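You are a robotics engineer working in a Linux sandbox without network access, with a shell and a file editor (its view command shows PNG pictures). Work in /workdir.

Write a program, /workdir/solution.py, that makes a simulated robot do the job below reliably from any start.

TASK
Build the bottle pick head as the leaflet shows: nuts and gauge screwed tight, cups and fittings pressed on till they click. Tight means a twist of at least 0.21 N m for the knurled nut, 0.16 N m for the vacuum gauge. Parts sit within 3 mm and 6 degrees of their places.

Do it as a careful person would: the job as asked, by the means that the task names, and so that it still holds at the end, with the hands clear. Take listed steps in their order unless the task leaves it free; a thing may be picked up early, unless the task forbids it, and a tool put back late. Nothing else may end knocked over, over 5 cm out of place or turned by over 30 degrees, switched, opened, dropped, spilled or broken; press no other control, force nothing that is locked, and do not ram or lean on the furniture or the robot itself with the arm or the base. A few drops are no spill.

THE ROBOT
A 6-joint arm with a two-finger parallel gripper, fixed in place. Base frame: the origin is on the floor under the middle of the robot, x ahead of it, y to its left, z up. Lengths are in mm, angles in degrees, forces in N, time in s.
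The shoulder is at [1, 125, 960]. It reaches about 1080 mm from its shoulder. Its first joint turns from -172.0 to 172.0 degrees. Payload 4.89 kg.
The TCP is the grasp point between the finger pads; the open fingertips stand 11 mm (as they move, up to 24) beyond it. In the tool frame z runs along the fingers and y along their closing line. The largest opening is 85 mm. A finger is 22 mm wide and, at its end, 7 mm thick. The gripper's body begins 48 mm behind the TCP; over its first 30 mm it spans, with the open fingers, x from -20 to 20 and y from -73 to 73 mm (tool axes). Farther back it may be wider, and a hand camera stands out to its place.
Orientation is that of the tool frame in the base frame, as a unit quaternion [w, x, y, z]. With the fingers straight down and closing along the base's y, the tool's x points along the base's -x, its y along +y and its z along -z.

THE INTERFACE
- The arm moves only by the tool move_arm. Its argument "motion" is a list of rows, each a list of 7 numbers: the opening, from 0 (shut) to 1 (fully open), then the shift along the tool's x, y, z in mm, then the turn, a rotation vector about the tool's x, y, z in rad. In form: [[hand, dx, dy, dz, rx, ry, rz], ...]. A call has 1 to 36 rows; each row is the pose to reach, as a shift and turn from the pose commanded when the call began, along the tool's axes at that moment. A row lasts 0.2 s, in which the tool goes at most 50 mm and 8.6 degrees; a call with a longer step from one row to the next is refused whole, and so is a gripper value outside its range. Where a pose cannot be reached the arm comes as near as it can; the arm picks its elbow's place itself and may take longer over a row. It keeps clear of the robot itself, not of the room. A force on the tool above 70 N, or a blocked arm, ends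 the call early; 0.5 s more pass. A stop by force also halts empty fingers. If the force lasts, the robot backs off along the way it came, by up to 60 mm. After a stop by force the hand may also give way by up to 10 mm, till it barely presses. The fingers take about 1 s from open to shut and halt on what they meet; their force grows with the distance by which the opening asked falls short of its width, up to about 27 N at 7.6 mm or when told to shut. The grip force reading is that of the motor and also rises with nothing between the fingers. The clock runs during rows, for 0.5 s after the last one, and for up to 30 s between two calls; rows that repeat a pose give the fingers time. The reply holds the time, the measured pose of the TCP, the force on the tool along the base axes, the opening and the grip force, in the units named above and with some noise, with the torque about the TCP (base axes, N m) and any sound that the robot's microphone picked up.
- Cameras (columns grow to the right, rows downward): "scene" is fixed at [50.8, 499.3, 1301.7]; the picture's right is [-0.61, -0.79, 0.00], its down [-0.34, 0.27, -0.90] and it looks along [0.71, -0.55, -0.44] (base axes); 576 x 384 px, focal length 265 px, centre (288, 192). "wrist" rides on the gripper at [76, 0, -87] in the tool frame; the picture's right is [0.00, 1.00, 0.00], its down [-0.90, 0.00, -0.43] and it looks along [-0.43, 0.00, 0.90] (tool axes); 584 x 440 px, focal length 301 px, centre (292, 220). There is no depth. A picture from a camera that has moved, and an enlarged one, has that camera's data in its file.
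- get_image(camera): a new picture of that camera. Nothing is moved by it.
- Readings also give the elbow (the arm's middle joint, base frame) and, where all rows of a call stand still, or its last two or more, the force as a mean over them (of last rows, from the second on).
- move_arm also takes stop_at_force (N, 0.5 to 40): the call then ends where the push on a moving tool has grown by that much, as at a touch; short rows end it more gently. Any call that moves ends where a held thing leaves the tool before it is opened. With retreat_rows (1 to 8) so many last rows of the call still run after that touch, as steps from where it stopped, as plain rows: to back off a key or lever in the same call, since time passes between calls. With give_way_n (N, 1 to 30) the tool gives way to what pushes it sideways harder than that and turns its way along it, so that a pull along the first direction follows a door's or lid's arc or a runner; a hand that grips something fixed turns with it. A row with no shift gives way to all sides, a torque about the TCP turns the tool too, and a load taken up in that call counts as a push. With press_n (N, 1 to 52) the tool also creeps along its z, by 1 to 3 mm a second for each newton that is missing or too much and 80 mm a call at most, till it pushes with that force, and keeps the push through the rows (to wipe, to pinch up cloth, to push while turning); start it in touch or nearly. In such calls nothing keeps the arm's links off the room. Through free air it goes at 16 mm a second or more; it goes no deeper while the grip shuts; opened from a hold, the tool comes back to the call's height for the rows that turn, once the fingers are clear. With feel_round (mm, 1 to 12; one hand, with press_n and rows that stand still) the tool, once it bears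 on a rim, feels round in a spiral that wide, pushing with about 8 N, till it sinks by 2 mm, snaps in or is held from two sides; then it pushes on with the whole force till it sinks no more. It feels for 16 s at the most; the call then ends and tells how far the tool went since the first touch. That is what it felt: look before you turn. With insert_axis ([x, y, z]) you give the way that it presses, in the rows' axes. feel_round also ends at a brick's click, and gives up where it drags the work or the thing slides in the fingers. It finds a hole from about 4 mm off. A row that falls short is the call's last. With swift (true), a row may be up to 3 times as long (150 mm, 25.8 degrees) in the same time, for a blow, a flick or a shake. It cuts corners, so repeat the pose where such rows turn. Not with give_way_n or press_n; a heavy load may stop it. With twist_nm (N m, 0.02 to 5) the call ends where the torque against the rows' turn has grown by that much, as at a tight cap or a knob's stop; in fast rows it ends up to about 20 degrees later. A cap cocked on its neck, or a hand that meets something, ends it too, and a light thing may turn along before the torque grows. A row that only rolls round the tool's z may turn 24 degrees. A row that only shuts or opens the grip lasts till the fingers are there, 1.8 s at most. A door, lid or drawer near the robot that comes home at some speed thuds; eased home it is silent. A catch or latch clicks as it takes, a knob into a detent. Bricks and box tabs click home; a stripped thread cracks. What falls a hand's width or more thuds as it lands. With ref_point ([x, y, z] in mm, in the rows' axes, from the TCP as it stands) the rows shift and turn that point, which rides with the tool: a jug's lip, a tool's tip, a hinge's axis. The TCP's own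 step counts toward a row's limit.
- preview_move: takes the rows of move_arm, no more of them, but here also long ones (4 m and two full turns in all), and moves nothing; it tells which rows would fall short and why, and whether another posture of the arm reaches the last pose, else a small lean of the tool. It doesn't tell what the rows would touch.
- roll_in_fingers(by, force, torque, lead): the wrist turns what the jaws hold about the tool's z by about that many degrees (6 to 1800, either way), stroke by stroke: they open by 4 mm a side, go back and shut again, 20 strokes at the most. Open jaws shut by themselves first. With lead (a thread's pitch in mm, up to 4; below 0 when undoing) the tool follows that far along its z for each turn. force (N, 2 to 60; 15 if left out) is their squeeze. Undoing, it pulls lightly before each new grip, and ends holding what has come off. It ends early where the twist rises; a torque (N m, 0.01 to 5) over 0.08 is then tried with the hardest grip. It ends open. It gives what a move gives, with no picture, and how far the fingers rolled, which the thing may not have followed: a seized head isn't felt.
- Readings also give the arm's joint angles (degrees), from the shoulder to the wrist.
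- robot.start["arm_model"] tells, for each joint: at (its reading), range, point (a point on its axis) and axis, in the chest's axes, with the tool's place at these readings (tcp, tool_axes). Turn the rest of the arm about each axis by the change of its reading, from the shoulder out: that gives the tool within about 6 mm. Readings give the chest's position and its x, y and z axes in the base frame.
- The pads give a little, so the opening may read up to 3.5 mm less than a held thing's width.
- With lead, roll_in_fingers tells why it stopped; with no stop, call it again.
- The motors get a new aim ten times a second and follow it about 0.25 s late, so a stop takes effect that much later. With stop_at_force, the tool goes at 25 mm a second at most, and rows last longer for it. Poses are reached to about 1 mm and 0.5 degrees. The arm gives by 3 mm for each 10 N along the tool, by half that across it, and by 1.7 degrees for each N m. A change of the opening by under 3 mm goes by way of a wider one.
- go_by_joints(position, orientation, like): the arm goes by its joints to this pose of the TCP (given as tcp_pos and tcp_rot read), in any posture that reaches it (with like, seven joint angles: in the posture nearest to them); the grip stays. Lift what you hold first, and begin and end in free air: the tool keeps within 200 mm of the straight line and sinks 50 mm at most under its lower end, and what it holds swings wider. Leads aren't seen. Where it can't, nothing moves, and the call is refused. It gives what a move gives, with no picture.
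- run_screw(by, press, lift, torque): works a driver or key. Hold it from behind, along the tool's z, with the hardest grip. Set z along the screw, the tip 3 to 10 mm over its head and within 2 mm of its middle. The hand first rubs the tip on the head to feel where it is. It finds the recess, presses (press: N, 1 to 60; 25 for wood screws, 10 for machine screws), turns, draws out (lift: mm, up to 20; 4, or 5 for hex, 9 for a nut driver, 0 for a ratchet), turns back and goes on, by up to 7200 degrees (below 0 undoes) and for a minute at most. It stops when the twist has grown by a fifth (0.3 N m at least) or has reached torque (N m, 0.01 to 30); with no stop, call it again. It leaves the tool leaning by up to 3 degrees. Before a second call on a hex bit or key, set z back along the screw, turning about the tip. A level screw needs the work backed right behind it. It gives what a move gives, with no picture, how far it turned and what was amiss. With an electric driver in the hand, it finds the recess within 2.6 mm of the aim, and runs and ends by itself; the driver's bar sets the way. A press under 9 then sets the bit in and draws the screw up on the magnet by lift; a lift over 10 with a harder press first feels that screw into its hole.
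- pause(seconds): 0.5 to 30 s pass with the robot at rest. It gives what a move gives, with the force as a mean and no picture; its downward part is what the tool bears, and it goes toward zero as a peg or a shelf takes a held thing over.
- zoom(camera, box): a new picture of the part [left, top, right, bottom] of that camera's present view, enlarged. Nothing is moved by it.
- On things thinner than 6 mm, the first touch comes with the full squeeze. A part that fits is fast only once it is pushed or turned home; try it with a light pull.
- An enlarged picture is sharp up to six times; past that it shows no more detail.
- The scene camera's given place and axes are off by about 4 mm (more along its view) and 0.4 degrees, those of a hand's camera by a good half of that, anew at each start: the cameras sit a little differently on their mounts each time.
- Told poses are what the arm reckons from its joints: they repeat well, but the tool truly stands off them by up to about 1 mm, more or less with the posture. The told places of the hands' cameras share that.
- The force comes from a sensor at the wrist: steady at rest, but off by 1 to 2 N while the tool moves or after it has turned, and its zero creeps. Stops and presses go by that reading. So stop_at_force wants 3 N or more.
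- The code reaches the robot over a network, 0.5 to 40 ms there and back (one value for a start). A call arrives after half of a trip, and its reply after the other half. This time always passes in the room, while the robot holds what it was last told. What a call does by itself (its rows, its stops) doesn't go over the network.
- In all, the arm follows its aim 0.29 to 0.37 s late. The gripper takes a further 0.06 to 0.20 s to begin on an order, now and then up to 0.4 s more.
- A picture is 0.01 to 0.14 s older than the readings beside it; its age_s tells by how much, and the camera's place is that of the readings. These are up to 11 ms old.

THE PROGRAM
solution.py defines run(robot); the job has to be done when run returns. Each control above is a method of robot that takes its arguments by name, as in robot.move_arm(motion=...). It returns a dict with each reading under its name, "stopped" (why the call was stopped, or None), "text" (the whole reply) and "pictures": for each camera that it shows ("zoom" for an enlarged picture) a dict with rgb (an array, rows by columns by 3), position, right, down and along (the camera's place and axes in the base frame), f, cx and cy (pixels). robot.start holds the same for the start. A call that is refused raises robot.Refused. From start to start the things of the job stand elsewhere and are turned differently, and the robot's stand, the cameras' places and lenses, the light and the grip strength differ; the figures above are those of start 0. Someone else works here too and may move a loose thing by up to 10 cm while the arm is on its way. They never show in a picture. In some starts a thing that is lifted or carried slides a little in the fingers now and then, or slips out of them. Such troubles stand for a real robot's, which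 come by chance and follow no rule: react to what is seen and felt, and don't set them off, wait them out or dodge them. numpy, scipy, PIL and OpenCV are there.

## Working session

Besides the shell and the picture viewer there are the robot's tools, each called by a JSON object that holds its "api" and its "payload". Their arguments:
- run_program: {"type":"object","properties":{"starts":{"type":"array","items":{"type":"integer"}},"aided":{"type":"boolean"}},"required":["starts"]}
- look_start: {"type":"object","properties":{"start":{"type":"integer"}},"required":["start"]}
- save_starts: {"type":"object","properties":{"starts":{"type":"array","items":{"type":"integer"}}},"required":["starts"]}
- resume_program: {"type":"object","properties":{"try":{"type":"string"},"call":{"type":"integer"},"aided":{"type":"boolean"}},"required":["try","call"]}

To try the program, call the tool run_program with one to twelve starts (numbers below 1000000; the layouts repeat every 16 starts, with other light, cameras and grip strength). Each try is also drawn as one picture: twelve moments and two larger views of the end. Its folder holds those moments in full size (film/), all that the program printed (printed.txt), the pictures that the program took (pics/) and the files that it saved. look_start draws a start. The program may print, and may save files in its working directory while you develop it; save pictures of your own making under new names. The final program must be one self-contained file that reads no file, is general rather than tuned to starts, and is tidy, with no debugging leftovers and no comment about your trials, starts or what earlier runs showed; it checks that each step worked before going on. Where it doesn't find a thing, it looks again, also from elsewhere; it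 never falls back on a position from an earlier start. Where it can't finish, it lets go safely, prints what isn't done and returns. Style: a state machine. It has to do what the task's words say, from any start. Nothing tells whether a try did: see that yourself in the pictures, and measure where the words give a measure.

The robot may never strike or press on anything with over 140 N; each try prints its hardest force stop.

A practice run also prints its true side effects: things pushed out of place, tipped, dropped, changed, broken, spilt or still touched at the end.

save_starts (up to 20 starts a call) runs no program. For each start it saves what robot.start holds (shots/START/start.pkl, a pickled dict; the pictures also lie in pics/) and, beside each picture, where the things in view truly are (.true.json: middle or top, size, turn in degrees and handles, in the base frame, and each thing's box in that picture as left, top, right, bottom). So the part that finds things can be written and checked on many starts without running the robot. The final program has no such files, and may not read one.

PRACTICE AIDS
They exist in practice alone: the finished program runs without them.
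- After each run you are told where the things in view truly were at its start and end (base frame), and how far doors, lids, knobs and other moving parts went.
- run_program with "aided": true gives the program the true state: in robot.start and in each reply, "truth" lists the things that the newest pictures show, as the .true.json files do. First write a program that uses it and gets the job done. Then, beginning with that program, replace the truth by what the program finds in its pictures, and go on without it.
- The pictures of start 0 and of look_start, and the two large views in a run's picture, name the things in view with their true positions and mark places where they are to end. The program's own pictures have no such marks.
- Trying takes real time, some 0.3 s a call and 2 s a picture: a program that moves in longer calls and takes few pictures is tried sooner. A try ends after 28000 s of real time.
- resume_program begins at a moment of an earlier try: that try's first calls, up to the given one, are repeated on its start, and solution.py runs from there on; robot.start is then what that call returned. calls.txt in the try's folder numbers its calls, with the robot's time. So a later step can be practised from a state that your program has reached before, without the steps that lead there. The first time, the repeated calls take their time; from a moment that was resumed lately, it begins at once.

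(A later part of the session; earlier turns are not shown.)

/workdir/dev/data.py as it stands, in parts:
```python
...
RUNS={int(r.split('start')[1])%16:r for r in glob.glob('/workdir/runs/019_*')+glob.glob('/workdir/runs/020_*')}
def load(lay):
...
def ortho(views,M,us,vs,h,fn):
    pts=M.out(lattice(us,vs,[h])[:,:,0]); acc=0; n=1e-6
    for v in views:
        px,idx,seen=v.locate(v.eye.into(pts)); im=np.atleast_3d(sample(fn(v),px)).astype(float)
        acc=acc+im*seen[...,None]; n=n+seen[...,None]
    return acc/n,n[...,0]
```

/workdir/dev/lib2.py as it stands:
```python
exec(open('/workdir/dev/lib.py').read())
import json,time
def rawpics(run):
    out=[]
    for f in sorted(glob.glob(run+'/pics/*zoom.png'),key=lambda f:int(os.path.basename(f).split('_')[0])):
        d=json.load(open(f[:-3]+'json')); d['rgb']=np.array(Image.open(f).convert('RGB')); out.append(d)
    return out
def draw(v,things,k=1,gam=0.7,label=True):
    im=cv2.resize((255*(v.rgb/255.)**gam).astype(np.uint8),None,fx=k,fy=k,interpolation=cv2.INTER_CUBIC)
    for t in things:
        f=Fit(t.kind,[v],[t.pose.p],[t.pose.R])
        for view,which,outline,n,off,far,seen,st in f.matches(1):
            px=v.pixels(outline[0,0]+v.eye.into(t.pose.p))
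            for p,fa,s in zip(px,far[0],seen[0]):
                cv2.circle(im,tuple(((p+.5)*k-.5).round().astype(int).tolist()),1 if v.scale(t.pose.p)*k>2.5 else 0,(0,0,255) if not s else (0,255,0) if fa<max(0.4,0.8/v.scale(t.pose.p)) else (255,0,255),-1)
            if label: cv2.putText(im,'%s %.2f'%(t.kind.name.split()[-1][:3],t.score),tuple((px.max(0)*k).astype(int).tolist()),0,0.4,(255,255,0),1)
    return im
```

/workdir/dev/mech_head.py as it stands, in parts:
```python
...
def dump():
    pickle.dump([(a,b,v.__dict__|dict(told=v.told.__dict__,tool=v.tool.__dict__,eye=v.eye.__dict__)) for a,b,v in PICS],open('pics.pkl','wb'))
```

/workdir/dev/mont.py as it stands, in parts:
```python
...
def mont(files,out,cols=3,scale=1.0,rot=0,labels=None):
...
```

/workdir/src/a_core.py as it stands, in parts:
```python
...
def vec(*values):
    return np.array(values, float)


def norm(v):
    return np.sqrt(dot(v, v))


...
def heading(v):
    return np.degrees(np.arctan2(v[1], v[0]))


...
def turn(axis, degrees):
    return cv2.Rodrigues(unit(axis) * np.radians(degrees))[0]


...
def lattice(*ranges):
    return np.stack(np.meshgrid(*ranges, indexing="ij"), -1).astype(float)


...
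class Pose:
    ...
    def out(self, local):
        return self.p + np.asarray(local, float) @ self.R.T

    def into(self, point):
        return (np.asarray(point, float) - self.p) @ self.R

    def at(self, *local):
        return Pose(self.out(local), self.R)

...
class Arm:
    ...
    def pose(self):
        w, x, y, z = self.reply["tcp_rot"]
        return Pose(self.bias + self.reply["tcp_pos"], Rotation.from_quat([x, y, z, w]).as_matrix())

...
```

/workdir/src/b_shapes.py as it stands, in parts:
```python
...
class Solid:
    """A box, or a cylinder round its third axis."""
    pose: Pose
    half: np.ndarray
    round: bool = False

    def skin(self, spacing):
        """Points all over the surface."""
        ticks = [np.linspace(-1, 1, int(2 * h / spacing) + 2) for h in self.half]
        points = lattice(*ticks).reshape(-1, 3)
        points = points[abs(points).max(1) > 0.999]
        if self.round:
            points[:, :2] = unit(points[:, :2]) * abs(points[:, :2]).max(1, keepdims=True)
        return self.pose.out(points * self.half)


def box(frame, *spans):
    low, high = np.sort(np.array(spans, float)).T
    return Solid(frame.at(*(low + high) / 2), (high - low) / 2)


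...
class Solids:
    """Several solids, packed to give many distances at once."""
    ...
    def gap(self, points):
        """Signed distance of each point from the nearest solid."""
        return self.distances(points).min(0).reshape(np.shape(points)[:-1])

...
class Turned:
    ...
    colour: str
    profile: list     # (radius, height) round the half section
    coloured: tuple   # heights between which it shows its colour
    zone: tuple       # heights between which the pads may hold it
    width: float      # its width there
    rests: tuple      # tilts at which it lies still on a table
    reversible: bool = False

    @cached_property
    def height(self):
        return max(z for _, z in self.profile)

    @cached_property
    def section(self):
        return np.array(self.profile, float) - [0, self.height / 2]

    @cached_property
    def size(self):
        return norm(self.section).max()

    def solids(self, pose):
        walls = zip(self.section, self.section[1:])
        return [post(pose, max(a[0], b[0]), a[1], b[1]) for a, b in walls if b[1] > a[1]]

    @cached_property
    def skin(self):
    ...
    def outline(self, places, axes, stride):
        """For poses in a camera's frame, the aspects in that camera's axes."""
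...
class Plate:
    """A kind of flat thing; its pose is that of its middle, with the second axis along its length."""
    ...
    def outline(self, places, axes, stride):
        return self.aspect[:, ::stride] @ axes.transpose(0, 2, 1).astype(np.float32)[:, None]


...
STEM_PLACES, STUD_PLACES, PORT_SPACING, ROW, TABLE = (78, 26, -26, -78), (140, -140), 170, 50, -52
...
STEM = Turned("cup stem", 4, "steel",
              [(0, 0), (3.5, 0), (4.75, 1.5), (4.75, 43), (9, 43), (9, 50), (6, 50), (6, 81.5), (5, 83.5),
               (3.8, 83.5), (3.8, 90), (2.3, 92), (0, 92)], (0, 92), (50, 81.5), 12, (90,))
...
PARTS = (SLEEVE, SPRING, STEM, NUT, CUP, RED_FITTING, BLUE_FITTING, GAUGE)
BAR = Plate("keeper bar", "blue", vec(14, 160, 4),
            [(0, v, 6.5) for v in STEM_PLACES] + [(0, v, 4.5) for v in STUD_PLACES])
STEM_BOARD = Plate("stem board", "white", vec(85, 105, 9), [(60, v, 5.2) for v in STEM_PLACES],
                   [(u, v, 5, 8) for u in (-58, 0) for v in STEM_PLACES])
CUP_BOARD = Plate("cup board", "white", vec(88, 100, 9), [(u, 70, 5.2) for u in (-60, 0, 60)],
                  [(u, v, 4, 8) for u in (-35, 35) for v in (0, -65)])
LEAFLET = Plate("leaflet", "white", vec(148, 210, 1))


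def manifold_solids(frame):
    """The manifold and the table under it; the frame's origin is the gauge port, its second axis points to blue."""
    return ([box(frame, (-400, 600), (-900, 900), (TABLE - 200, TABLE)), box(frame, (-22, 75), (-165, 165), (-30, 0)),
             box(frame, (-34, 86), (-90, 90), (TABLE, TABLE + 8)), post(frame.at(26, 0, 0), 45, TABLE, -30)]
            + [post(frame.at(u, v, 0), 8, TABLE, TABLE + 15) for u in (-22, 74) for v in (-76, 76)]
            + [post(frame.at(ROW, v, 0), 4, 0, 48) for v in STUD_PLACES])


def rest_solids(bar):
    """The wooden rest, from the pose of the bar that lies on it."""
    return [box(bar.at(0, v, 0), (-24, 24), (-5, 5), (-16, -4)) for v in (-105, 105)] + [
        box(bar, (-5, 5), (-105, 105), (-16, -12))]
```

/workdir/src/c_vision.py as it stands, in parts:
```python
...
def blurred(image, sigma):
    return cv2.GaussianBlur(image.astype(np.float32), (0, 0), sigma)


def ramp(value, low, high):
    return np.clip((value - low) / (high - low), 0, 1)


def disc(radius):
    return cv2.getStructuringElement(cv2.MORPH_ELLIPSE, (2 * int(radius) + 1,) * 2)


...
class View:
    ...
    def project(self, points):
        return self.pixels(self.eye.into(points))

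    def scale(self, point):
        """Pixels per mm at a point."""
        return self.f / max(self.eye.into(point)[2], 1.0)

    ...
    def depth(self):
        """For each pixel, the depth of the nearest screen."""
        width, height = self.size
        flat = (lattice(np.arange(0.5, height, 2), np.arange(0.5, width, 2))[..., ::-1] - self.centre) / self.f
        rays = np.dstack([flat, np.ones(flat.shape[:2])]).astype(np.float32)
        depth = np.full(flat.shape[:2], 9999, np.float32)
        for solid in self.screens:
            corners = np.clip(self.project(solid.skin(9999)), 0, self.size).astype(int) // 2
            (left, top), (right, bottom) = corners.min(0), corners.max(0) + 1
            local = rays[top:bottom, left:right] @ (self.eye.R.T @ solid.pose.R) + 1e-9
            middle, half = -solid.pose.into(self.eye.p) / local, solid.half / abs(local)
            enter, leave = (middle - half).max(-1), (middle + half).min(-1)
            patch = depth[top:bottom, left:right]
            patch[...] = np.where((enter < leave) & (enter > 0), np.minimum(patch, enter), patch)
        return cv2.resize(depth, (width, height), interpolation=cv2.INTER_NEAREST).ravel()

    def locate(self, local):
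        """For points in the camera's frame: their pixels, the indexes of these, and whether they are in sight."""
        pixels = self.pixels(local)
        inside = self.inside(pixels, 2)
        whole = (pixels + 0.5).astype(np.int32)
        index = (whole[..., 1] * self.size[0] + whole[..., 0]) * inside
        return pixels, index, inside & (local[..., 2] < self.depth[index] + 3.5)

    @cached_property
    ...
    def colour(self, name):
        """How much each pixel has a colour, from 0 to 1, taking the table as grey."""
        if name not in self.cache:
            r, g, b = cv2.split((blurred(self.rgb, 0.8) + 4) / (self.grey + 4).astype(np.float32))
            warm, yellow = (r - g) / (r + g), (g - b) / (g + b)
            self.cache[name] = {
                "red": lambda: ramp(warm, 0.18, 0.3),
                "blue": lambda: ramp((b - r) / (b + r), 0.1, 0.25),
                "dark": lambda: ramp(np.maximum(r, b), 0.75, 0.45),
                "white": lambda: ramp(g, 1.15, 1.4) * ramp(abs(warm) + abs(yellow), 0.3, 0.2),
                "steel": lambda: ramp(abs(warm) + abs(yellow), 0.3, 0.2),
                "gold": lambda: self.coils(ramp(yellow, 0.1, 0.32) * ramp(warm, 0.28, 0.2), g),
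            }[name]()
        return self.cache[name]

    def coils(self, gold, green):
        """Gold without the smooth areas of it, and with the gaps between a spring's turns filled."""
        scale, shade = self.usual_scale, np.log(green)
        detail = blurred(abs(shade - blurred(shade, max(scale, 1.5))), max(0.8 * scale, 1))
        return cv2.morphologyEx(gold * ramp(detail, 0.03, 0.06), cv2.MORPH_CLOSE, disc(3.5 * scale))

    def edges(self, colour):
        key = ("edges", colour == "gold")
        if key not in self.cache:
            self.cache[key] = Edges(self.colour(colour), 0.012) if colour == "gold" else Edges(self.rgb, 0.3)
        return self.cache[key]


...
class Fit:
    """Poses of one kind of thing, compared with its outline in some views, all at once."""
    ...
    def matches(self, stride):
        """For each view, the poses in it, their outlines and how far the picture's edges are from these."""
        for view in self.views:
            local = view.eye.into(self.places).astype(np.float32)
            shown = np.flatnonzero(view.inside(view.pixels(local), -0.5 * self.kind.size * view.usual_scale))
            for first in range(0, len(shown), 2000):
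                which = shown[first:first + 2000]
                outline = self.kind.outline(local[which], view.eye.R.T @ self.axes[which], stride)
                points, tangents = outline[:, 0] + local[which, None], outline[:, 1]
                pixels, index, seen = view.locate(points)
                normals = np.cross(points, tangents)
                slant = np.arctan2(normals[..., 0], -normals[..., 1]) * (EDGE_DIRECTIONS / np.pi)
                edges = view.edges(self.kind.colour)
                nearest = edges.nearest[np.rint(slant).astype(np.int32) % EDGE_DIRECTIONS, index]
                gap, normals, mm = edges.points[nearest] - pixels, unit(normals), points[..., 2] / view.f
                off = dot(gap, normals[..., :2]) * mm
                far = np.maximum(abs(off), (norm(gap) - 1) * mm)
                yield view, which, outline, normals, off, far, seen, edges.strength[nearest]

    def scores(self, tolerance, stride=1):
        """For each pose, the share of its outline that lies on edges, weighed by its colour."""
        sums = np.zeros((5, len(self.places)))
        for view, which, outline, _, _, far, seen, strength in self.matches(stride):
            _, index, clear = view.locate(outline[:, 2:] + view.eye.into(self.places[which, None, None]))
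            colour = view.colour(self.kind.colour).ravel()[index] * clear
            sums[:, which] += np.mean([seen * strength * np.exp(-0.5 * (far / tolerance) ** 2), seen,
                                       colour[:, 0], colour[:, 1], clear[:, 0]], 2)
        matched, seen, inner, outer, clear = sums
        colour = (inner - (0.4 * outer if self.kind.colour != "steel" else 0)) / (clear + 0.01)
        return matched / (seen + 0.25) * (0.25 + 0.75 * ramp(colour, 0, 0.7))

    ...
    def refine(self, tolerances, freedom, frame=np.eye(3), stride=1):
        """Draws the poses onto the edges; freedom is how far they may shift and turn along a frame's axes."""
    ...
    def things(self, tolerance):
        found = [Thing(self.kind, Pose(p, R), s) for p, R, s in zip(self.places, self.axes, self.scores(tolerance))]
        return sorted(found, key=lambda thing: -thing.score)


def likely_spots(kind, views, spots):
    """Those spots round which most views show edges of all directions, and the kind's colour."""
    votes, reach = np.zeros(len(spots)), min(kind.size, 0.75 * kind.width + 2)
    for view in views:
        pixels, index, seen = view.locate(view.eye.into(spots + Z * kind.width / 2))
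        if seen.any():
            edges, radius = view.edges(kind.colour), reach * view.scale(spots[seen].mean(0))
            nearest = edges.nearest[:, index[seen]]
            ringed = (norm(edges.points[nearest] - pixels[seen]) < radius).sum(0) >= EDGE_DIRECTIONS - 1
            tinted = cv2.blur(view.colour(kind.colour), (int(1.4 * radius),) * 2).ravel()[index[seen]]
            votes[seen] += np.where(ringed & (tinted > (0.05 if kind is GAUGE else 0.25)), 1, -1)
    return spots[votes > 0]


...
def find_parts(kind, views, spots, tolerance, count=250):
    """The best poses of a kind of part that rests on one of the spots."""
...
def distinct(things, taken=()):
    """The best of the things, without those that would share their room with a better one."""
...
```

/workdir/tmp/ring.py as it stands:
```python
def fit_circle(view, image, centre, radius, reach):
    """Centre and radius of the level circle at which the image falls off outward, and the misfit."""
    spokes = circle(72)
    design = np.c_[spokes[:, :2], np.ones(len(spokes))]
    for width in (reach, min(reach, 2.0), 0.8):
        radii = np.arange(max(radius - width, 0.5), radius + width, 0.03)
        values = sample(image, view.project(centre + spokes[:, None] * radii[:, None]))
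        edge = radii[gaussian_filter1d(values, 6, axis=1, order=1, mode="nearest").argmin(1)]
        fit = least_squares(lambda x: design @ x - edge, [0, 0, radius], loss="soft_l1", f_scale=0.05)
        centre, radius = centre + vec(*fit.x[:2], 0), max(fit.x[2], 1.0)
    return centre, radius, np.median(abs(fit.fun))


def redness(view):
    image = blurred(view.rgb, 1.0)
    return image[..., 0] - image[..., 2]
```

View /workdir/tmp/m.png

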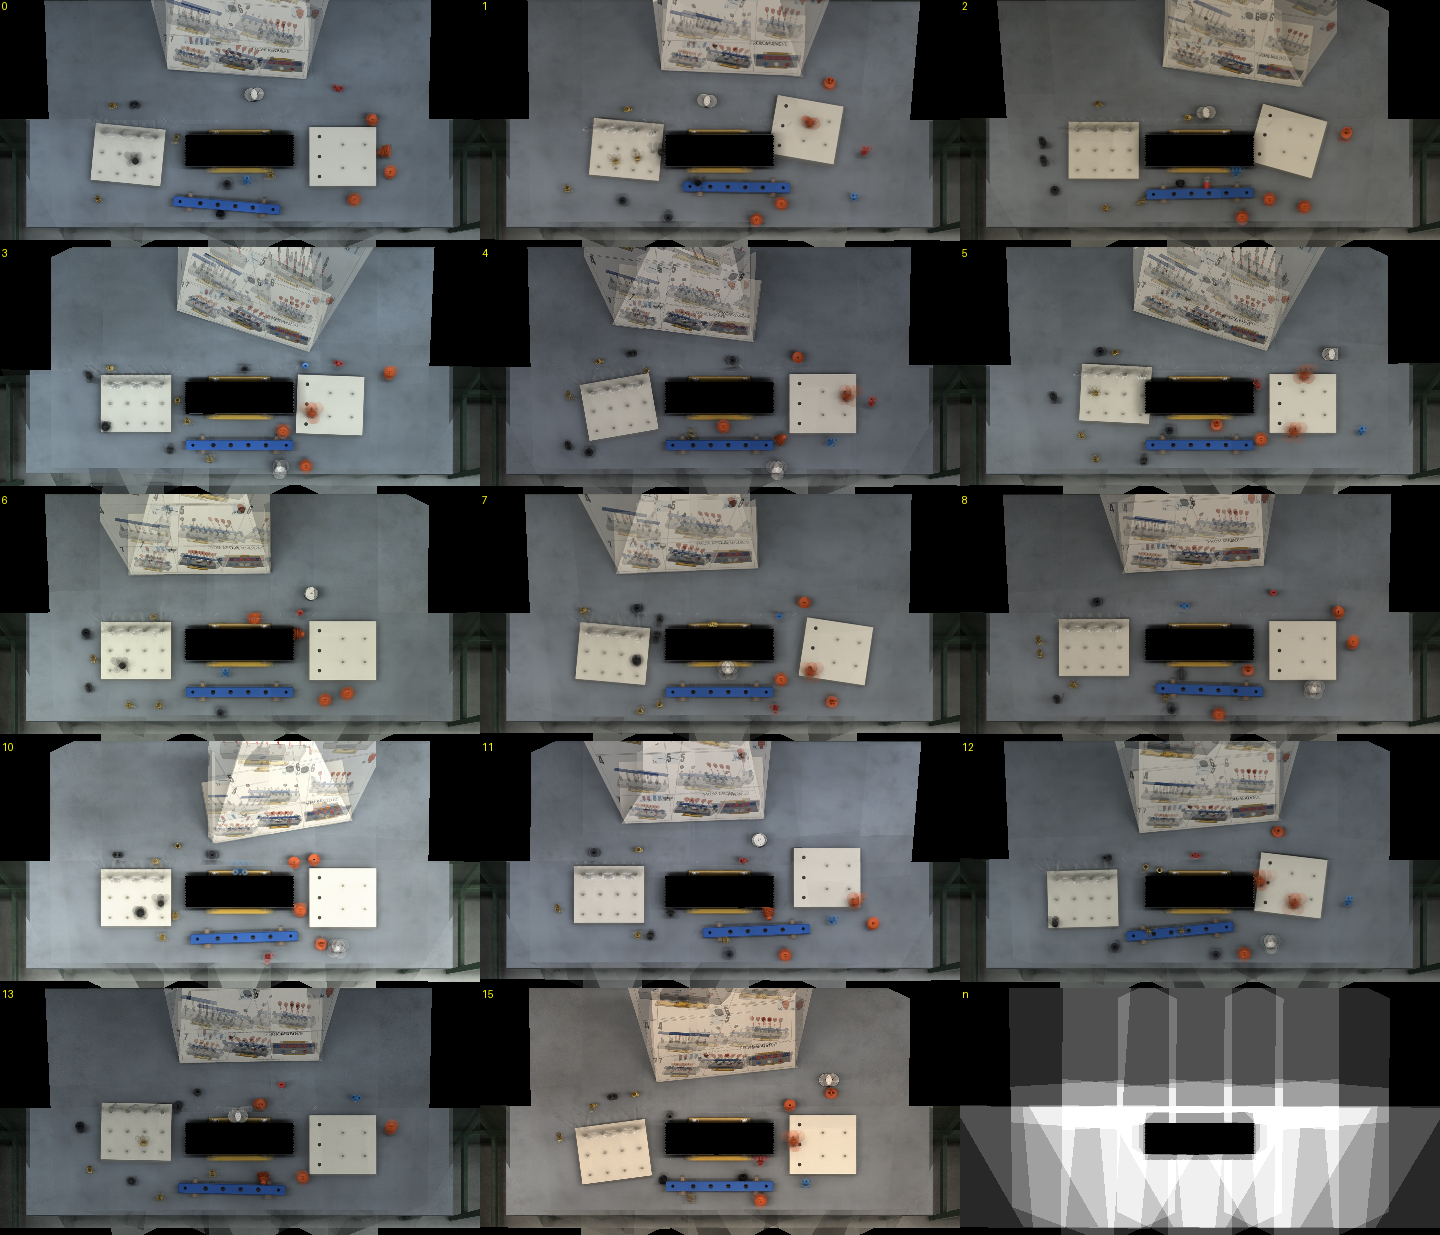

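```bash
cd /workdir && cat > tmp/t6.py <<'E'
exec(open('dev/data.py').read())
ims=[];labs=[]
for lay in (7,0,4,8,10,12,13,15,1):
    T,V,M=load(lay)
    for v in V:
        if isinstance(v.tag,tuple) and 'spring' in v.tag[1]['name']:
            t=v.tag[1]; c=M.into(t['centre'])
            if abs(c[1])<130 or c[2]>-30:
                C=vec(*t['centre']); p=v.project(C); s=v.scale(C)
                ims.append(cv2.resize(cv2.getRectSubPix(v.rgb,(int(44*s),)*2,tuple(p.tolist())),(170,170))); labs.append(str(lay))
mont(ims,'tmp/m.png',9,labels=labs)
E
python tmp/t6.py
```

```text
(no output)
```

View /workdir/tmp/m.png

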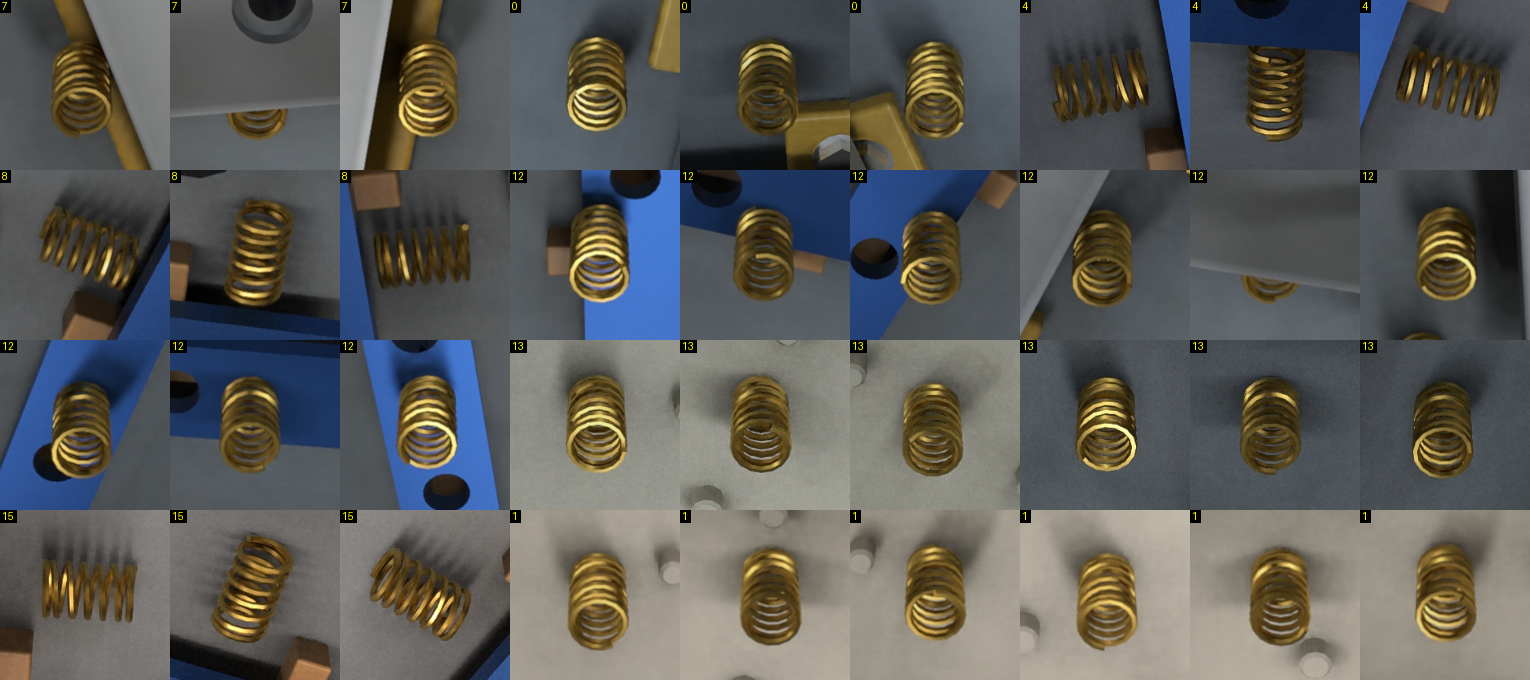

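```bash
cd /workdir && python - <<'E'
import re
s=open('src/c_vision.py').read()
s=s.replace('''                "gold": lambda: self.coils(ramp(yellow, 0.1, 0.32) * ramp(warm, 0.28, 0.2), g),
''','''                "gold": lambda: cv2.morphologyEx(ramp(np.minimum(yellow, 2.2 * (yellow - warm)), 0.12, 0.34),
                                                 cv2.MORPH_CLOSE, disc(3.5 * self.usual_scale)),
''')
a=s.index('    def coils'); b=s.index('    def edges')
s=s[:a]+s[b:]
s=s.replace('''    def locate(self, local):
        """For points in the camera's frame: their pixels, the indexes of these, and whether they are in sight."""
''','''    @cached_property
    def on_foot(self):
        """The pixels that show the manifold's yellow foot, against which a spring cannot be made out."""
        foot = self.depth_of([s for s in self.screens if s.yellow])
        shown = ((foot <= self.depth) & (foot < 9999)).astype(np.uint8).reshape(self.rgb.shape[:2])
        return cv2.dilate(shown, disc(2 + 1.2 * self.usual_scale)).ravel() > 0

    def locate(self, local, colour=None):
        """For points in the camera's frame: their pixels, the indexes of these, and whether they are in sight."""
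''')
s=s.replace('''        return pixels, index, inside & (local[..., 2] < self.depth[index] + 3.5)
''','''        if colour == "gold":
            inside &= ~self.on_foot[index]
        return pixels, index, inside & (local[..., 2] < self.depth[index] + 3.5)
''')
s=s.replace('''    @cached_property
    def depth(self):
        """For each pixel, the depth of the nearest screen."""
''','''    @cached_property
    def depth(self):
        return self.depth_of(self.screens)

    def depth_of(self, screens):
        """For each pixel, the depth of the nearest screen."""
''').replace("for solid in self.screens:\n            corners","for solid in screens:\n            corners")
s=s.replace("view.locate(points)","view.locate(points, self.kind.colour)")
s=s.replace('''            _, index, clear = view.locate(outline[:, 2:] + view.eye.into(self.places[which, None, None]))
''','''            middles = view.eye.into(self.places[which, None, None])
            _, index, clear = view.locate(outline[:, 2:] + middles, self.kind.colour)
''')
s=s.replace("view.locate(view.eye.into(spots + Z * kind.width / 2))","view.locate(view.eye.into(spots + Z * kind.width / 2), kind.colour)")
s+='''

def plan_view(views, points, colour):
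    """For a level grid of points, how much they have a colour: from -1 to 1, and 0 where no view shows them."""
    total, count = np.zeros((2,) + points.shape[:2], np.float32)
    for view in views:
        _, index, seen = view.locate(view.eye.into(points))
        total += seen * (2 * view.colour(colour).ravel()[index] - 1)
        count += seen
    return total / (count + 0.01)


def find_patches(views, frame, colour, half, spans, border):
    """Poses of rectangles of a colour in a frame's plane; border gives the width of the plain strips round them."""
    points = frame.out(lattice(*(np.arange(*span, 3) for span in spans), [0])[:, :, 0])
    plan, offsets = plan_view(views, points, colour), lattice(*[np.arange(-240, 241, 3)] * 2)
    found = []
    for yaw in np.arange(-45, 45, 1.5):
        local = offsets @ turn(Z, yaw)[:2, :2]
        inner = np.all(abs(local) < half[:2], -1)
        outer = np.all((-local < half[:2] + border[0]) & (local < half[:2] + border[1]), -1) & ~inner
        inner &= np.any(abs(local) > half[:2] - 20, -1)
        match = cv2.filter2D(plan, -1, (inner / inner.sum() - outer / outer.sum()) / 2, borderType=cv2.BORDER_CONSTANT)
        peaks = (match == cv2.dilate(match, np.ones((25, 25)))) & (match > 0.3)
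        found += [(score, Pose(p, frame.R @ turn(Z, yaw))) for score, p in zip(match[peaks], points[peaks])]
    return [pose for _, pose in sorted(found, key=lambda pair: -pair[0])]


def find_plate(kind, views, frame, top):
    """The best pose of a flat thing whose upper face is at a height in the manifold's frame."""
    faces = find_patches(views, frame.at(0, 0, top), kind.colour, kind.half, ((-240, 280), (-600, 600)), (15, 15))
    if faces:
        fit = Fit(kind, views, [face.p - kind.half[2] * Z for face in faces], [face.R for face in faces])
        fit.refine(np.geomspace(3, 0.5, 7), (10, 10, 1, 0.2, 0.2, 10))
        return fit.things(0.7)[0]
'''
open('src/c_vision.py','w').write(s)
s=open('src/b_shapes.py').read()
s=s.replace('''    round: bool = False
''','''    round: bool = False
    yellow: bool = False
''',1)
s=s.replace('''def box(frame, *spans):
    low, high = np.sort(np.array(spans, float)).T
    return Solid(frame.at(*(low + high) / 2), (high - low) / 2)''','''def box(frame, *spans, yellow=False):
    low, high = np.sort(np.array(spans, float)).T
    return Solid(frame.at(*(low + high) / 2), (high - low) / 2, yellow=yellow)''')
s=s.replace("(TABLE, TABLE + 8)), post","(TABLE, TABLE + 8), yellow=True),\n             post")
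open('src/b_shapes.py','w').write(s)
E
cat > tmp/t7.py <<'E'
exec(open('dev/data.py').read())
acc={}
for lay in sorted(RUNS):
    T,V,M=load(lay); S=[v for v in V if v.tag=='survey']; o=[]; t0=time.time()
    for k,top in ((BAR,20),(STEM_BOARD,18),(CUP_BOARD,18)):
        t=find_plate(k,S,M,TABLE+top); o.append((M.into(t.pose.p).round(1).tolist(),round(float(heading(M.R.T@t.pose.R[:,0])),1),round(float(t.score),2)))
        if lay in (0,6,8,13):
            for h in ((9,17) if k is not BAR else (-4,)):
                acc.setdefault((k.name,h),[]).append(ortho(S,t.pose,np.arange(-100,100,.5),np.arange(-120,120,.5),h,lambda v:v.rgb)[0])
    if lay in (0,6,8,13): acc.setdefault('base',[]).append(ortho(V,M,np.arange(-100,100,.5),np.arange(-120,120,.5),TABLE+8,lambda v:v.rgb)[0])
    f=find_patches(S,M.at(0,0,TABLE+3),'white',vec(20,210),((100,480),(-600,600)),(vec(20,20),vec(0,20)))[0]
    print(lay,o,M.into(f.p).round(),heading(M.R.T@f.R[:,0]).round(),round(time.time()-t0,1))
ims=[]
for k,a in acc.items():
    im=np.median(a,0).astype(np.uint8); im[::40]=im[::40]*0.6; im[:,::40]=im[:,::40]*0.6; im[200,:,1]=255; im[:,240,1]=255; ims.append(im)
mont(ims,'tmp/m.png',3,labels=[str(k) for k in acc])
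E
python tmp/t7.py
```

```text
0 [([-137.0, 38.8, -36.5], -4.8, 0.87), ([15.6, 334.4, -43.4], -5.4, 0.73), ([10.2, -310.0, -43.5], 0.1, 0.92)] [283.   9. -49.] -4.0 10.1
1 [([-81.9, -51.2, -36.7], -0.8, 0.83), ([31.3, 279.3, -43.3], -5.1, 0.68), ([90.5, -258.6, -43.4], -9.9, 0.9)] [283. -36. -49.] -3.0 5.5
2 [([-101.1, -2.0, -36.7], 1.1, 0.85), ([29.0, 287.4, -43.3], -0.1, 0.72), ([56.6, -263.5, -43.8], -15.6, 0.9)] [274. -99. -49.] -9.0 4.5
3 [([-115.1, -0.0, -36.5], -0.0, 0.88), ([10.4, 309.8, -43.6], -0.0, 0.7), ([5.7, -271.8, -43.3], -2.0, 0.9)] [292. -27. -49.] -18.0 4.7
4 [([-114.9, 0.1, -36.6], 0.0, 0.89), ([-0.4, 300.9, -43.5], 9.9, 0.78), ([10.1, -310.1, -43.6], 0.0, 0.91)] [292.  99. -49.] -8.0 4.9
5 [([-114.6, -0.0, -36.7], -0.1, 0.86), ([39.5, 251.9, -43.6], -2.9, 0.69), ([10.2, -310.2, -43.8], -0.1, 0.85)] [295. -12. -49.] -18.0 5.7
6 [([-115.1, 0.1, -36.5], 0.0, 0.89), ([10.1, 310.2, -43.2], 0.0, 0.74), ([9.8, -310.0, -43.5], 0.0, 0.94)] [262. 120. -49.] -0.0 10.7
7 [([-114.8, -0.1, -36.9], -0.0, 0.86), ([1.2, 320.0, -43.9], -5.1, 0.7), ([7.7, -349.3, -43.6], -8.5, 0.85)] [274.  99. -49.] 2.0 7.4
8 [([-108.7, -30.0, -36.5], -1.9, 0.88), ([19.6, 316.6, -43.6], 0.2, 0.73), ([10.5, -309.9, -44.0], 0.1, 0.93)] [331.   6. -49.] 4.0 11.4
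10 [([-110.3, -13.9, -36.0], 2.0, 0.86), ([9.6, 310.1, -43.1], 0.0, 0.71), ([9.6, -310.0, -42.9], 0.0, 0.88)] [ 226. -117.  -49.] 9.0 4.8
11 [([-89.8, -110.8, -36.3], 2.3, 0.87), ([19.6, 331.1, -43.4], -0.0, 0.76), ([70.1, -322.9, -43.4], 0.1, 0.86)] [316.  45. -49.] 5.0 5.3
12 [([-91.9, 58.7, -36.1], 5.5, 0.84), ([6.5, 350.1, -43.3], 1.5, 0.71), ([46.5, -274.3, -43.4], -6.8, 0.82)] [292. -12. -49.] 8.0 5.7
13 [([-124.1, 23.0, -35.7], -1.2, 0.89), ([48.7, 310.0, -43.1], -1.2, 0.77), ([9.7, -310.0, -43.2], 0.0, 0.93)] [280. -27. -49.] -0.0 9.6
15 [([-115.4, -0.1, -35.6], -0.0, 0.88), ([-11.6, 317.9, -43.3], 7.4, 0.73), ([9.8, -310.1, -43.0], -0.0, 0.87)] [289. -15. -49.] 8.0 4.5
```

View /workdir/tmp/m.png

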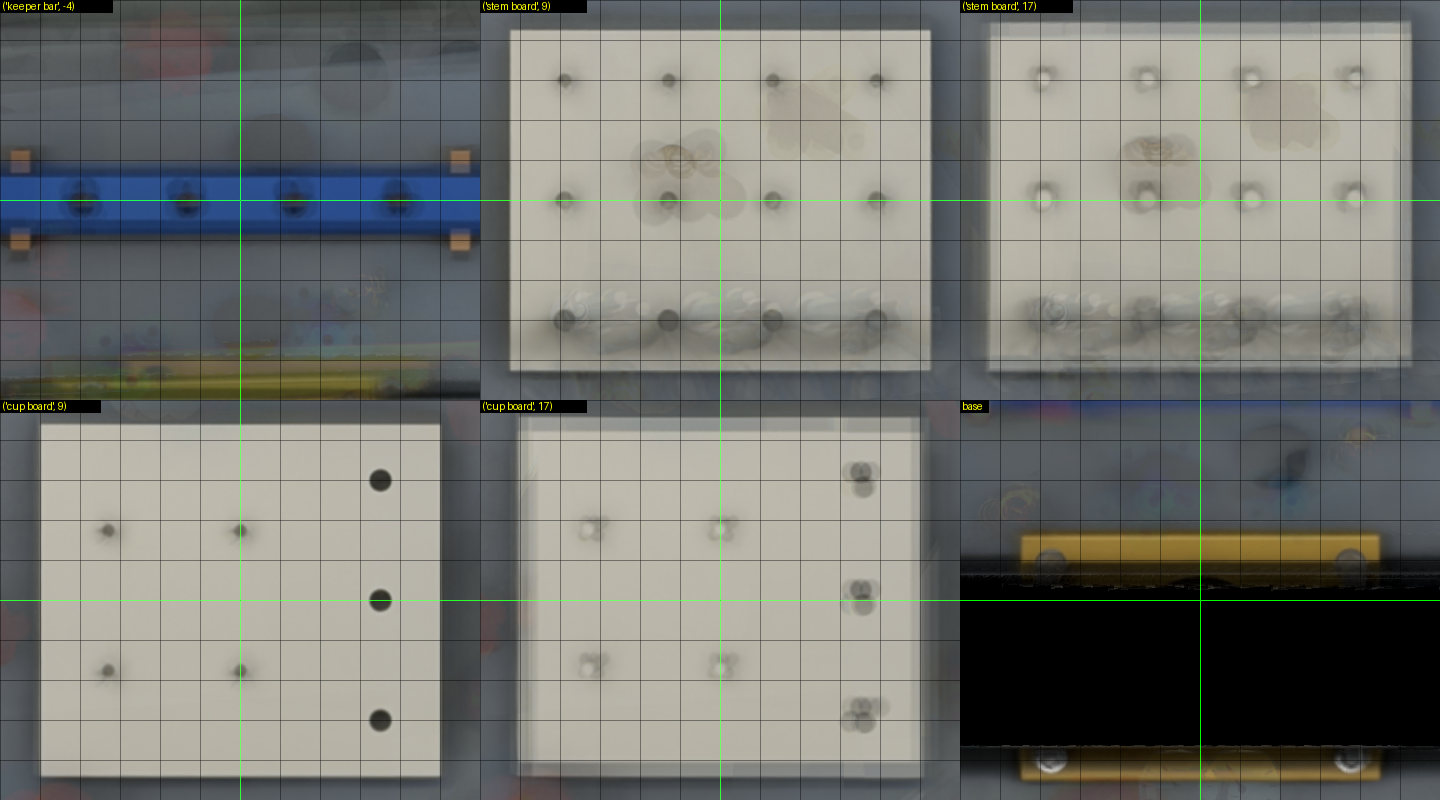

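```bash
cd /workdir && python - <<'E'
s=open('src/b_shapes.py').read()
s=s.replace("[(u, v, 5, 8) for u in (-58, 0)","[(u, v, 4.2, 9) for u in (-60, 0)").replace("[(u, v, 4, 8) for u in (-35, 35) for v in (0, -65)]","[(u, v, 3.5, 9) for u in (-35, 35) for v in (0, -66)]")
s=s.replace('LEAFLET = Plate("leaflet", "white", vec(148, 210, 1))\n','')
s=s.replace("(-34, 86)","(-33, 90)").replace("for u in (-22, 74) for v in (-76, 76)","for u in (-17, 75) for v in (-75, 75)").replace("frame.at(26, 0, 0)","frame.at(28, 0, 0)")
s=s.replace("for v in (-105, 105)]","for v in (-110, 110)]")
s+='''

def leaflet_solids(foot):
    """The leaning leaflet and its prop, from the middle of its lower edge."""
    return [box(foot @ Pose(np.zeros(3), turn(Y, 34)), (-3, 25), (-218, 218), (0, 330)),
            box(foot, (20, 200), (-218, 218), (0, 30))]
'''
open('src/b_shapes.py','w').write(s)
E
cat >> dev/data.py <<'E'
def furnish(lay):
    T,V,M=load(lay); S=[v for v in V if v.tag=='survey']; f=RUNS[lay]+'/furn.pkl'
    if not os.path.exists(f):
        P=[find_plate(k,S,M,TABLE+top).pose for k,top in ((BAR,20),(STEM_BOARD,18),(CUP_BOARD,18))]
        P.append(find_patches(S,M.at(0,0,TABLE+3),'white',vec(20,210),((100,480),(-600,600)),(vec(20,20),vec(0,20)))[0].at(-20,0,-3))
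        pickle.dump([(p.p,p.R) for p in P],open(f,'wb')); return furnish(lay)
    P=[Pose(*q) for q in pickle.load(open(f,'rb'))]
    solids=manifold_solids(M)+BAR.solids(P[0])+rest_solids(P[0])+STEM_BOARD.solids(P[1])+CUP_BOARD.solids(P[2])+leaflet_solids(P[3])
    for v in V: v.screens=v.screens[3:]+[s for s in solids if not s.round]
    return T,V,S,M,P,Solids(solids)
def all_spots(M,solids):
    spots=M.out(lattice(np.arange(-215,300,4),np.arange(-620,620,4),TABLE+vec(0,8,19,52)).reshape(-1,3))
    spots=spots[solids.gap(spots)<2.5]
    return spots[solids.gap(spots+7*Z)>4]
E
cat > tmp/t8.py <<'E'
exec(open('dev/data.py').read())
for lay in map(int,sys.argv[1:]):
    T,V,S,M,P,solids=furnish(lay); t0=time.time(); spots=all_spots(M,solids); allf=[]; tm=[time.time()-t0]
    for k in PARTS:
        t0=time.time()
        if k is STEM:
            f=Fit(k,S,[P[1].out([60,v,41]) for v in STEM_PLACES],[np.eye(3)]*4); f.refine((1.5,1,.7,.6),(1,1,1,2,2,2)); f=f.things(0.6)
        else: f=find_parts(k,S,spots,0.6)
        allf+=distinct(f[:150]); tm.append(time.time()-t0)
    D=distinct(allf); print('L',lay,np.round(tm,1))
    pickle.dump([(PARTS.index(t.kind),t.pose.p,t.pose.R,t.score) for t in D],open(RUNS[lay]+'/found.pkl','wb'))
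    for k in PARTS:
        o=[]
        for t in [t for t in D if t.kind is k][:k.count+1]:
            tr=[u for u in T if u['name']==k.name and norm(u['centre']-t.pose.p)<12]
            o.append('%.2f'%t.score+('(%.1f,%d/%d)'%(norm(tr[0]['centre']-t.pose.p),t.tilt,tr[0]['tilt']) if tr else '?%s%d'%(M.into(t.pose.p).round().astype(int).tolist(),t.tilt)))
        print('  ',k.name.split()[-1][:6],' '.join(o).replace(', ',','))
E
(OMP_NUM_THREADS=1 python tmp/t8.py 0 1 2 4 > tmp/o1 2>&1 & OMP_NUM_THREADS=1 python tmp/t8.py 7 8 10 15 > tmp/o2 2>&1; wait; cat tmp/o1 tmp/o2)
```

```text
L 0 [ 0.5  4.8  3.5  0.3  2.4  2.2  1.5  2.2 10.4]
   sleeve 0.80(1.5,0/0) 0.62(1.7,0/0) 0.46?[-12,-108,-42]92
   spring 0.38(2.9,0/0) 0.33(2.3,10/0) 0.30(2.2,6/0) 0.27(2.5,0/0)
   stem 0.53(1.5,0/0) 0.51(1.8,0/0) 0.50(1.4,0/0) 0.49(1.5,0/0)
   nut 0.81?[-72,38,-45]0 0.73(1.4,36/35) 0.41?[-208,-498,-38]96
   cup 0.60(1.5,0/0) 0.60(1.5,1/0) 0.55(2.0,56/58) 0.52(1.6,0/0)
   fittin 0.63?[212,-296,-34]1
   fittin 0.68?[-63,-22,-34]1 0.23?[-123,192,-24]87
   gauge 0.59?[192,-42,-33]0 0.23?[75,-139,20]95
L 1 [ 0.4  3.4  2.3  0.1  2.5  1.8  1.1  1.6 11.2]
   sleeve 0.76(1.3,1/0) 0.61(1.0,0/0) 0.53?[71,-100,-43]88
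   spring 0.31(1.0,12/0) 0.29(2.9,7/0) 0.21(4.7,0/0) 0.19(2.8,3/0)
   stem 0.57(0.7,0/0) 0.50(1.4,0/0) 0.50(1.3,0/0) 0.49(1.0,0/0)
   nut 0.80?[-123,292,-45]0 0.80(1.3,0/0) 0.59?[78,-142,-38]88
   cup 0.61(1.5,0/0) 0.60(1.3,0/0) 0.59(0.8,0/0) 0.57(1.4,179/180)
   fittin 0.63?[21,-434,-34]1 0.21?[284,-197,9]81
   fittin 0.65?[-113,-403,-34]3 0.21?[-84,-205,-23]87
   gauge 0.54?[174,36,-33]1 0.23?[74,129,19]96
L 2 [ 0.4  3.9  3.3  0.1  2.2  1.8  1.2  1.6 10.4]
   sleeve 0.72(2.1,1/0) 0.71(2.3,1/0) 0.43?[73,-100,-42]95
   spring 0.33(2.9,9/0) 0.30(2.9,5/0) 0.25(4.7,4/0) 0.19(1.3,90/90) 0.13?[265,-78,-25]87
   stem 0.51(1.3,0/0) 0.49(1.6,0/0) 0.48(1.3,0/0) 0.46(1.6,0/0)
   nut 0.72(1.3,2/0) 0.51?[-71,58,-39]89 0.45?[78,103,-39]89
   cup 0.63(1.5,179/180) 0.60(1.9,0/0) 0.60(1.9,1/0) 0.59(1.7,1/0)
   fittin 0.48?[-68,-22,-43]88
   fittin 0.60?[-38,-111,-34]1 0.24?[-91,-37,-44]90
   gauge 0.53?[140,-20,-34]0 0.20?[-40,-67,-38]59
L 4 [ 0.6  4.1  2.5  0.1  2.6  2.3  1.5  1.8 14. ]
   sleeve 0.87(0.9,0/0) 0.85(1.2,0/0) 0.48?[-12,-107,-42]87
   spring 0.35(1.5,0/0) 0.30(3.1,8/0) 0.29(2.7,10/0) 0.20?[108,218,-20]2 0.10?[238,86,-40]13
   stem 0.60(1.0,0/0) 0.58(1.2,0/0) 0.56(1.2,0/0) 0.55(1.1,0/0)
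   nut 0.82?[139,-39,-45]0 0.81(1.1,1/0) 0.41?[78,92,-30]97
   cup 0.66(1.8,1/0) 0.63(1.3,0/0) 0.63(1.4,89/88) 0.62(1.6,0/0)
   fittin 0.68?[11,-456,-34]0
   fittin 0.69(2.1,0/0) 0.26?[-100,86,-44]93
   gauge 0.69?[-184,-174,-33]0 0.27?[75,46,-24]94
L 7 [ 0.4  5.3  2.8  0.3  3.4  2.6  1.7  2.  12.9]
   sleeve 0.72(2.2,0/0) 0.60(1.6,1/0) 0.59?[74,-100,-42]95
   spring 0.58(7.3,11/0) 0.36(3.0,8/0) 0.32(2.8,8/0) 0.31(3.4,7/0) 0.06?[260,123,-25]94
   stem 0.54(1.6,0/0) 0.52(2.3,0/0) 0.52(1.7,0/0) 0.49(1.9,0/0)
   nut 0.75(1.3,1/0) 0.74?[138,247,-46]0 0.51?[79,42,-30]97
   cup 0.67(1.7,0/0) 0.62(1.7,179/180) 0.61(1.6,0/0) 0.60(1.7,0/0)
   fittin 0.72?[-163,-167,-34]1
   fittin 0.67(1.2,2/0) 0.21?[-105,122,-45]92
   gauge 0.52?[-51,-24,-33]0 0.26?[75,-128,19]96
L 8 [ 0.4  3.3  1.9  0.1  2.1  1.7  1.1  1.4 10.8]
   sleeve 0.83(1.5,0/0) 0.65(1.4,90/90) 0.56?[74,-100,-42]95
   spring 0.28(2.7,13/0) 0.26(1.7,1/0) 0.24(2.2,8/0)
   stem 0.59(2.0,0/0) 0.51(2.4,0/0) 0.51(2.5,0/0) 0.48(2.3,0/0)
   nut 0.82?[-170,84,-45]0 0.78(3.0,0/0) 0.51?[81,98,-38]82
   cup 0.64(2.0,0/0) 0.64(1.5,178/180) 0.58(2.8,1/0) 0.51(3.4,0/0)
   fittin 0.67?[182,-220,-34]3
   fittin 0.64?[144,44,-34]1 0.23?[-118,104,-42]89
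   gauge 0.59?[-106,-339,-33]0 0.25?[75,-128,19]95
L 10 [ 0.4  4.3  2.5  0.1  3.1  2.4  1.7  2.4 15.9]
   sleeve 0.72(2.8,0/0) 0.62(2.4,0/0) 0.52?[72,-101,-42]84
   spring 0.53(3.0,8/0) 0.29(2.8,3/0) 0.24(2.8,0/0) 0.20(5.1,2/0)
   stem 0.54(2.5,0/0) 0.48(2.2,0/0) 0.48(2.3,0/0) 0.45(1.9,0/0)
   nut 0.74(2.6,2/0) 0.67?[-38,297,-27]1 0.38?[78,21,-30]96
   cup 0.64(2.3,179/180) 0.60(1.7,0/0) 0.55(1.3,1/0) 0.49(3.4,7/0)
   fittin 0.65?[-168,-85,-33]0 0.19?[-1,-156,-34]173
   fittin 0.62?[88,-2,-26]2 0.26?[-105,109,-44]91
   gauge 0.63?[-140,-293,-32]0 0.25?[74,132,20]96
L 15 [ 0.7  4.4  2.4  0.1  2.4  1.9  1.3  1.8 12.4]
   sleeve 0.83(1.6,0/0) 0.42?[-13,105,-42]82 0.41(1.7,0/0)
   spring 0.35(1.7,10/0) 0.24(1.3,0/0) 0.23(1.6,12/0) 0.17(3.1,90/90)
   stem 0.55(1.7,0/0) 0.53(1.9,0/0) 0.52(1.4,0/0) 0.51(1.5,0/0)
   nut 0.62?[-88,-71,-42]34 0.61(1.8,52/52) 0.54?[77,138,-38]96
   cup 0.62(1.6,0/0) 0.60(1.7,0/0) 0.59(1.7,179/180) 0.53(4.1,8/0)
   fittin 0.67?[-42,-123,-34]0 0.14?[280,-179,-43]80
   fittin 0.68?[-107,-259,-33]1 0.23?[-106,98,-43]90
   gauge 0.60?[200,-328,-32]0 0.27?[-30,-15,-31]58
```

```bash
cd /workdir && cat > tmp/t9.py <<'E'
exec(open('dev/data.py').read())
ims=[];labs=[]
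for lay,j in ((4,'l'),(1,'b'),(7,'y'),(10,'t')):
    T,V,S,M,P,solids=furnish(lay)
    sp=[t for t in T if 'spring' in t['name']]
    t=max(sp,key=lambda t:t['tilt']+t['centre'][2]); C=vec(*t['centre']); R=turn(Z,t['yaw'])@turn(X,t['tilt'])
    vs=[v for v in S if v.locate(v.eye.into(C[None]))[2][0]][:3]+[v for v in V if isinstance(v.tag,tuple) and norm(v.tag[1]['centre']-C)<5]
    for v in vs[:6]:
        p=v.project(C); s=v.scale(C)
        r,g,b=cv2.split((blurred(v.rgb,0.8)+4)/(v.grey+4).astype(np.float32))
        for im in (v.rgb,np.dstack([((g-b)/(g+b)*400).clip(0,255)]*3).astype(np.uint8),np.dstack([v.colour('gold')*255,v.colour('gold')*255,v.on_foot.reshape(440,584)*255]).astype(np.uint8)):
            ims.append(cv2.resize(cv2.getRectSubPix(im,(int(44*s),)*2,tuple(p.tolist())),(130,130))); labs.append('%.1f %.1f'%(s,v.usual_scale))
mont(ims,'tmp/m.png',12,labels=labs)
E
python tmp/t9.py
```

```text
(no output)
```

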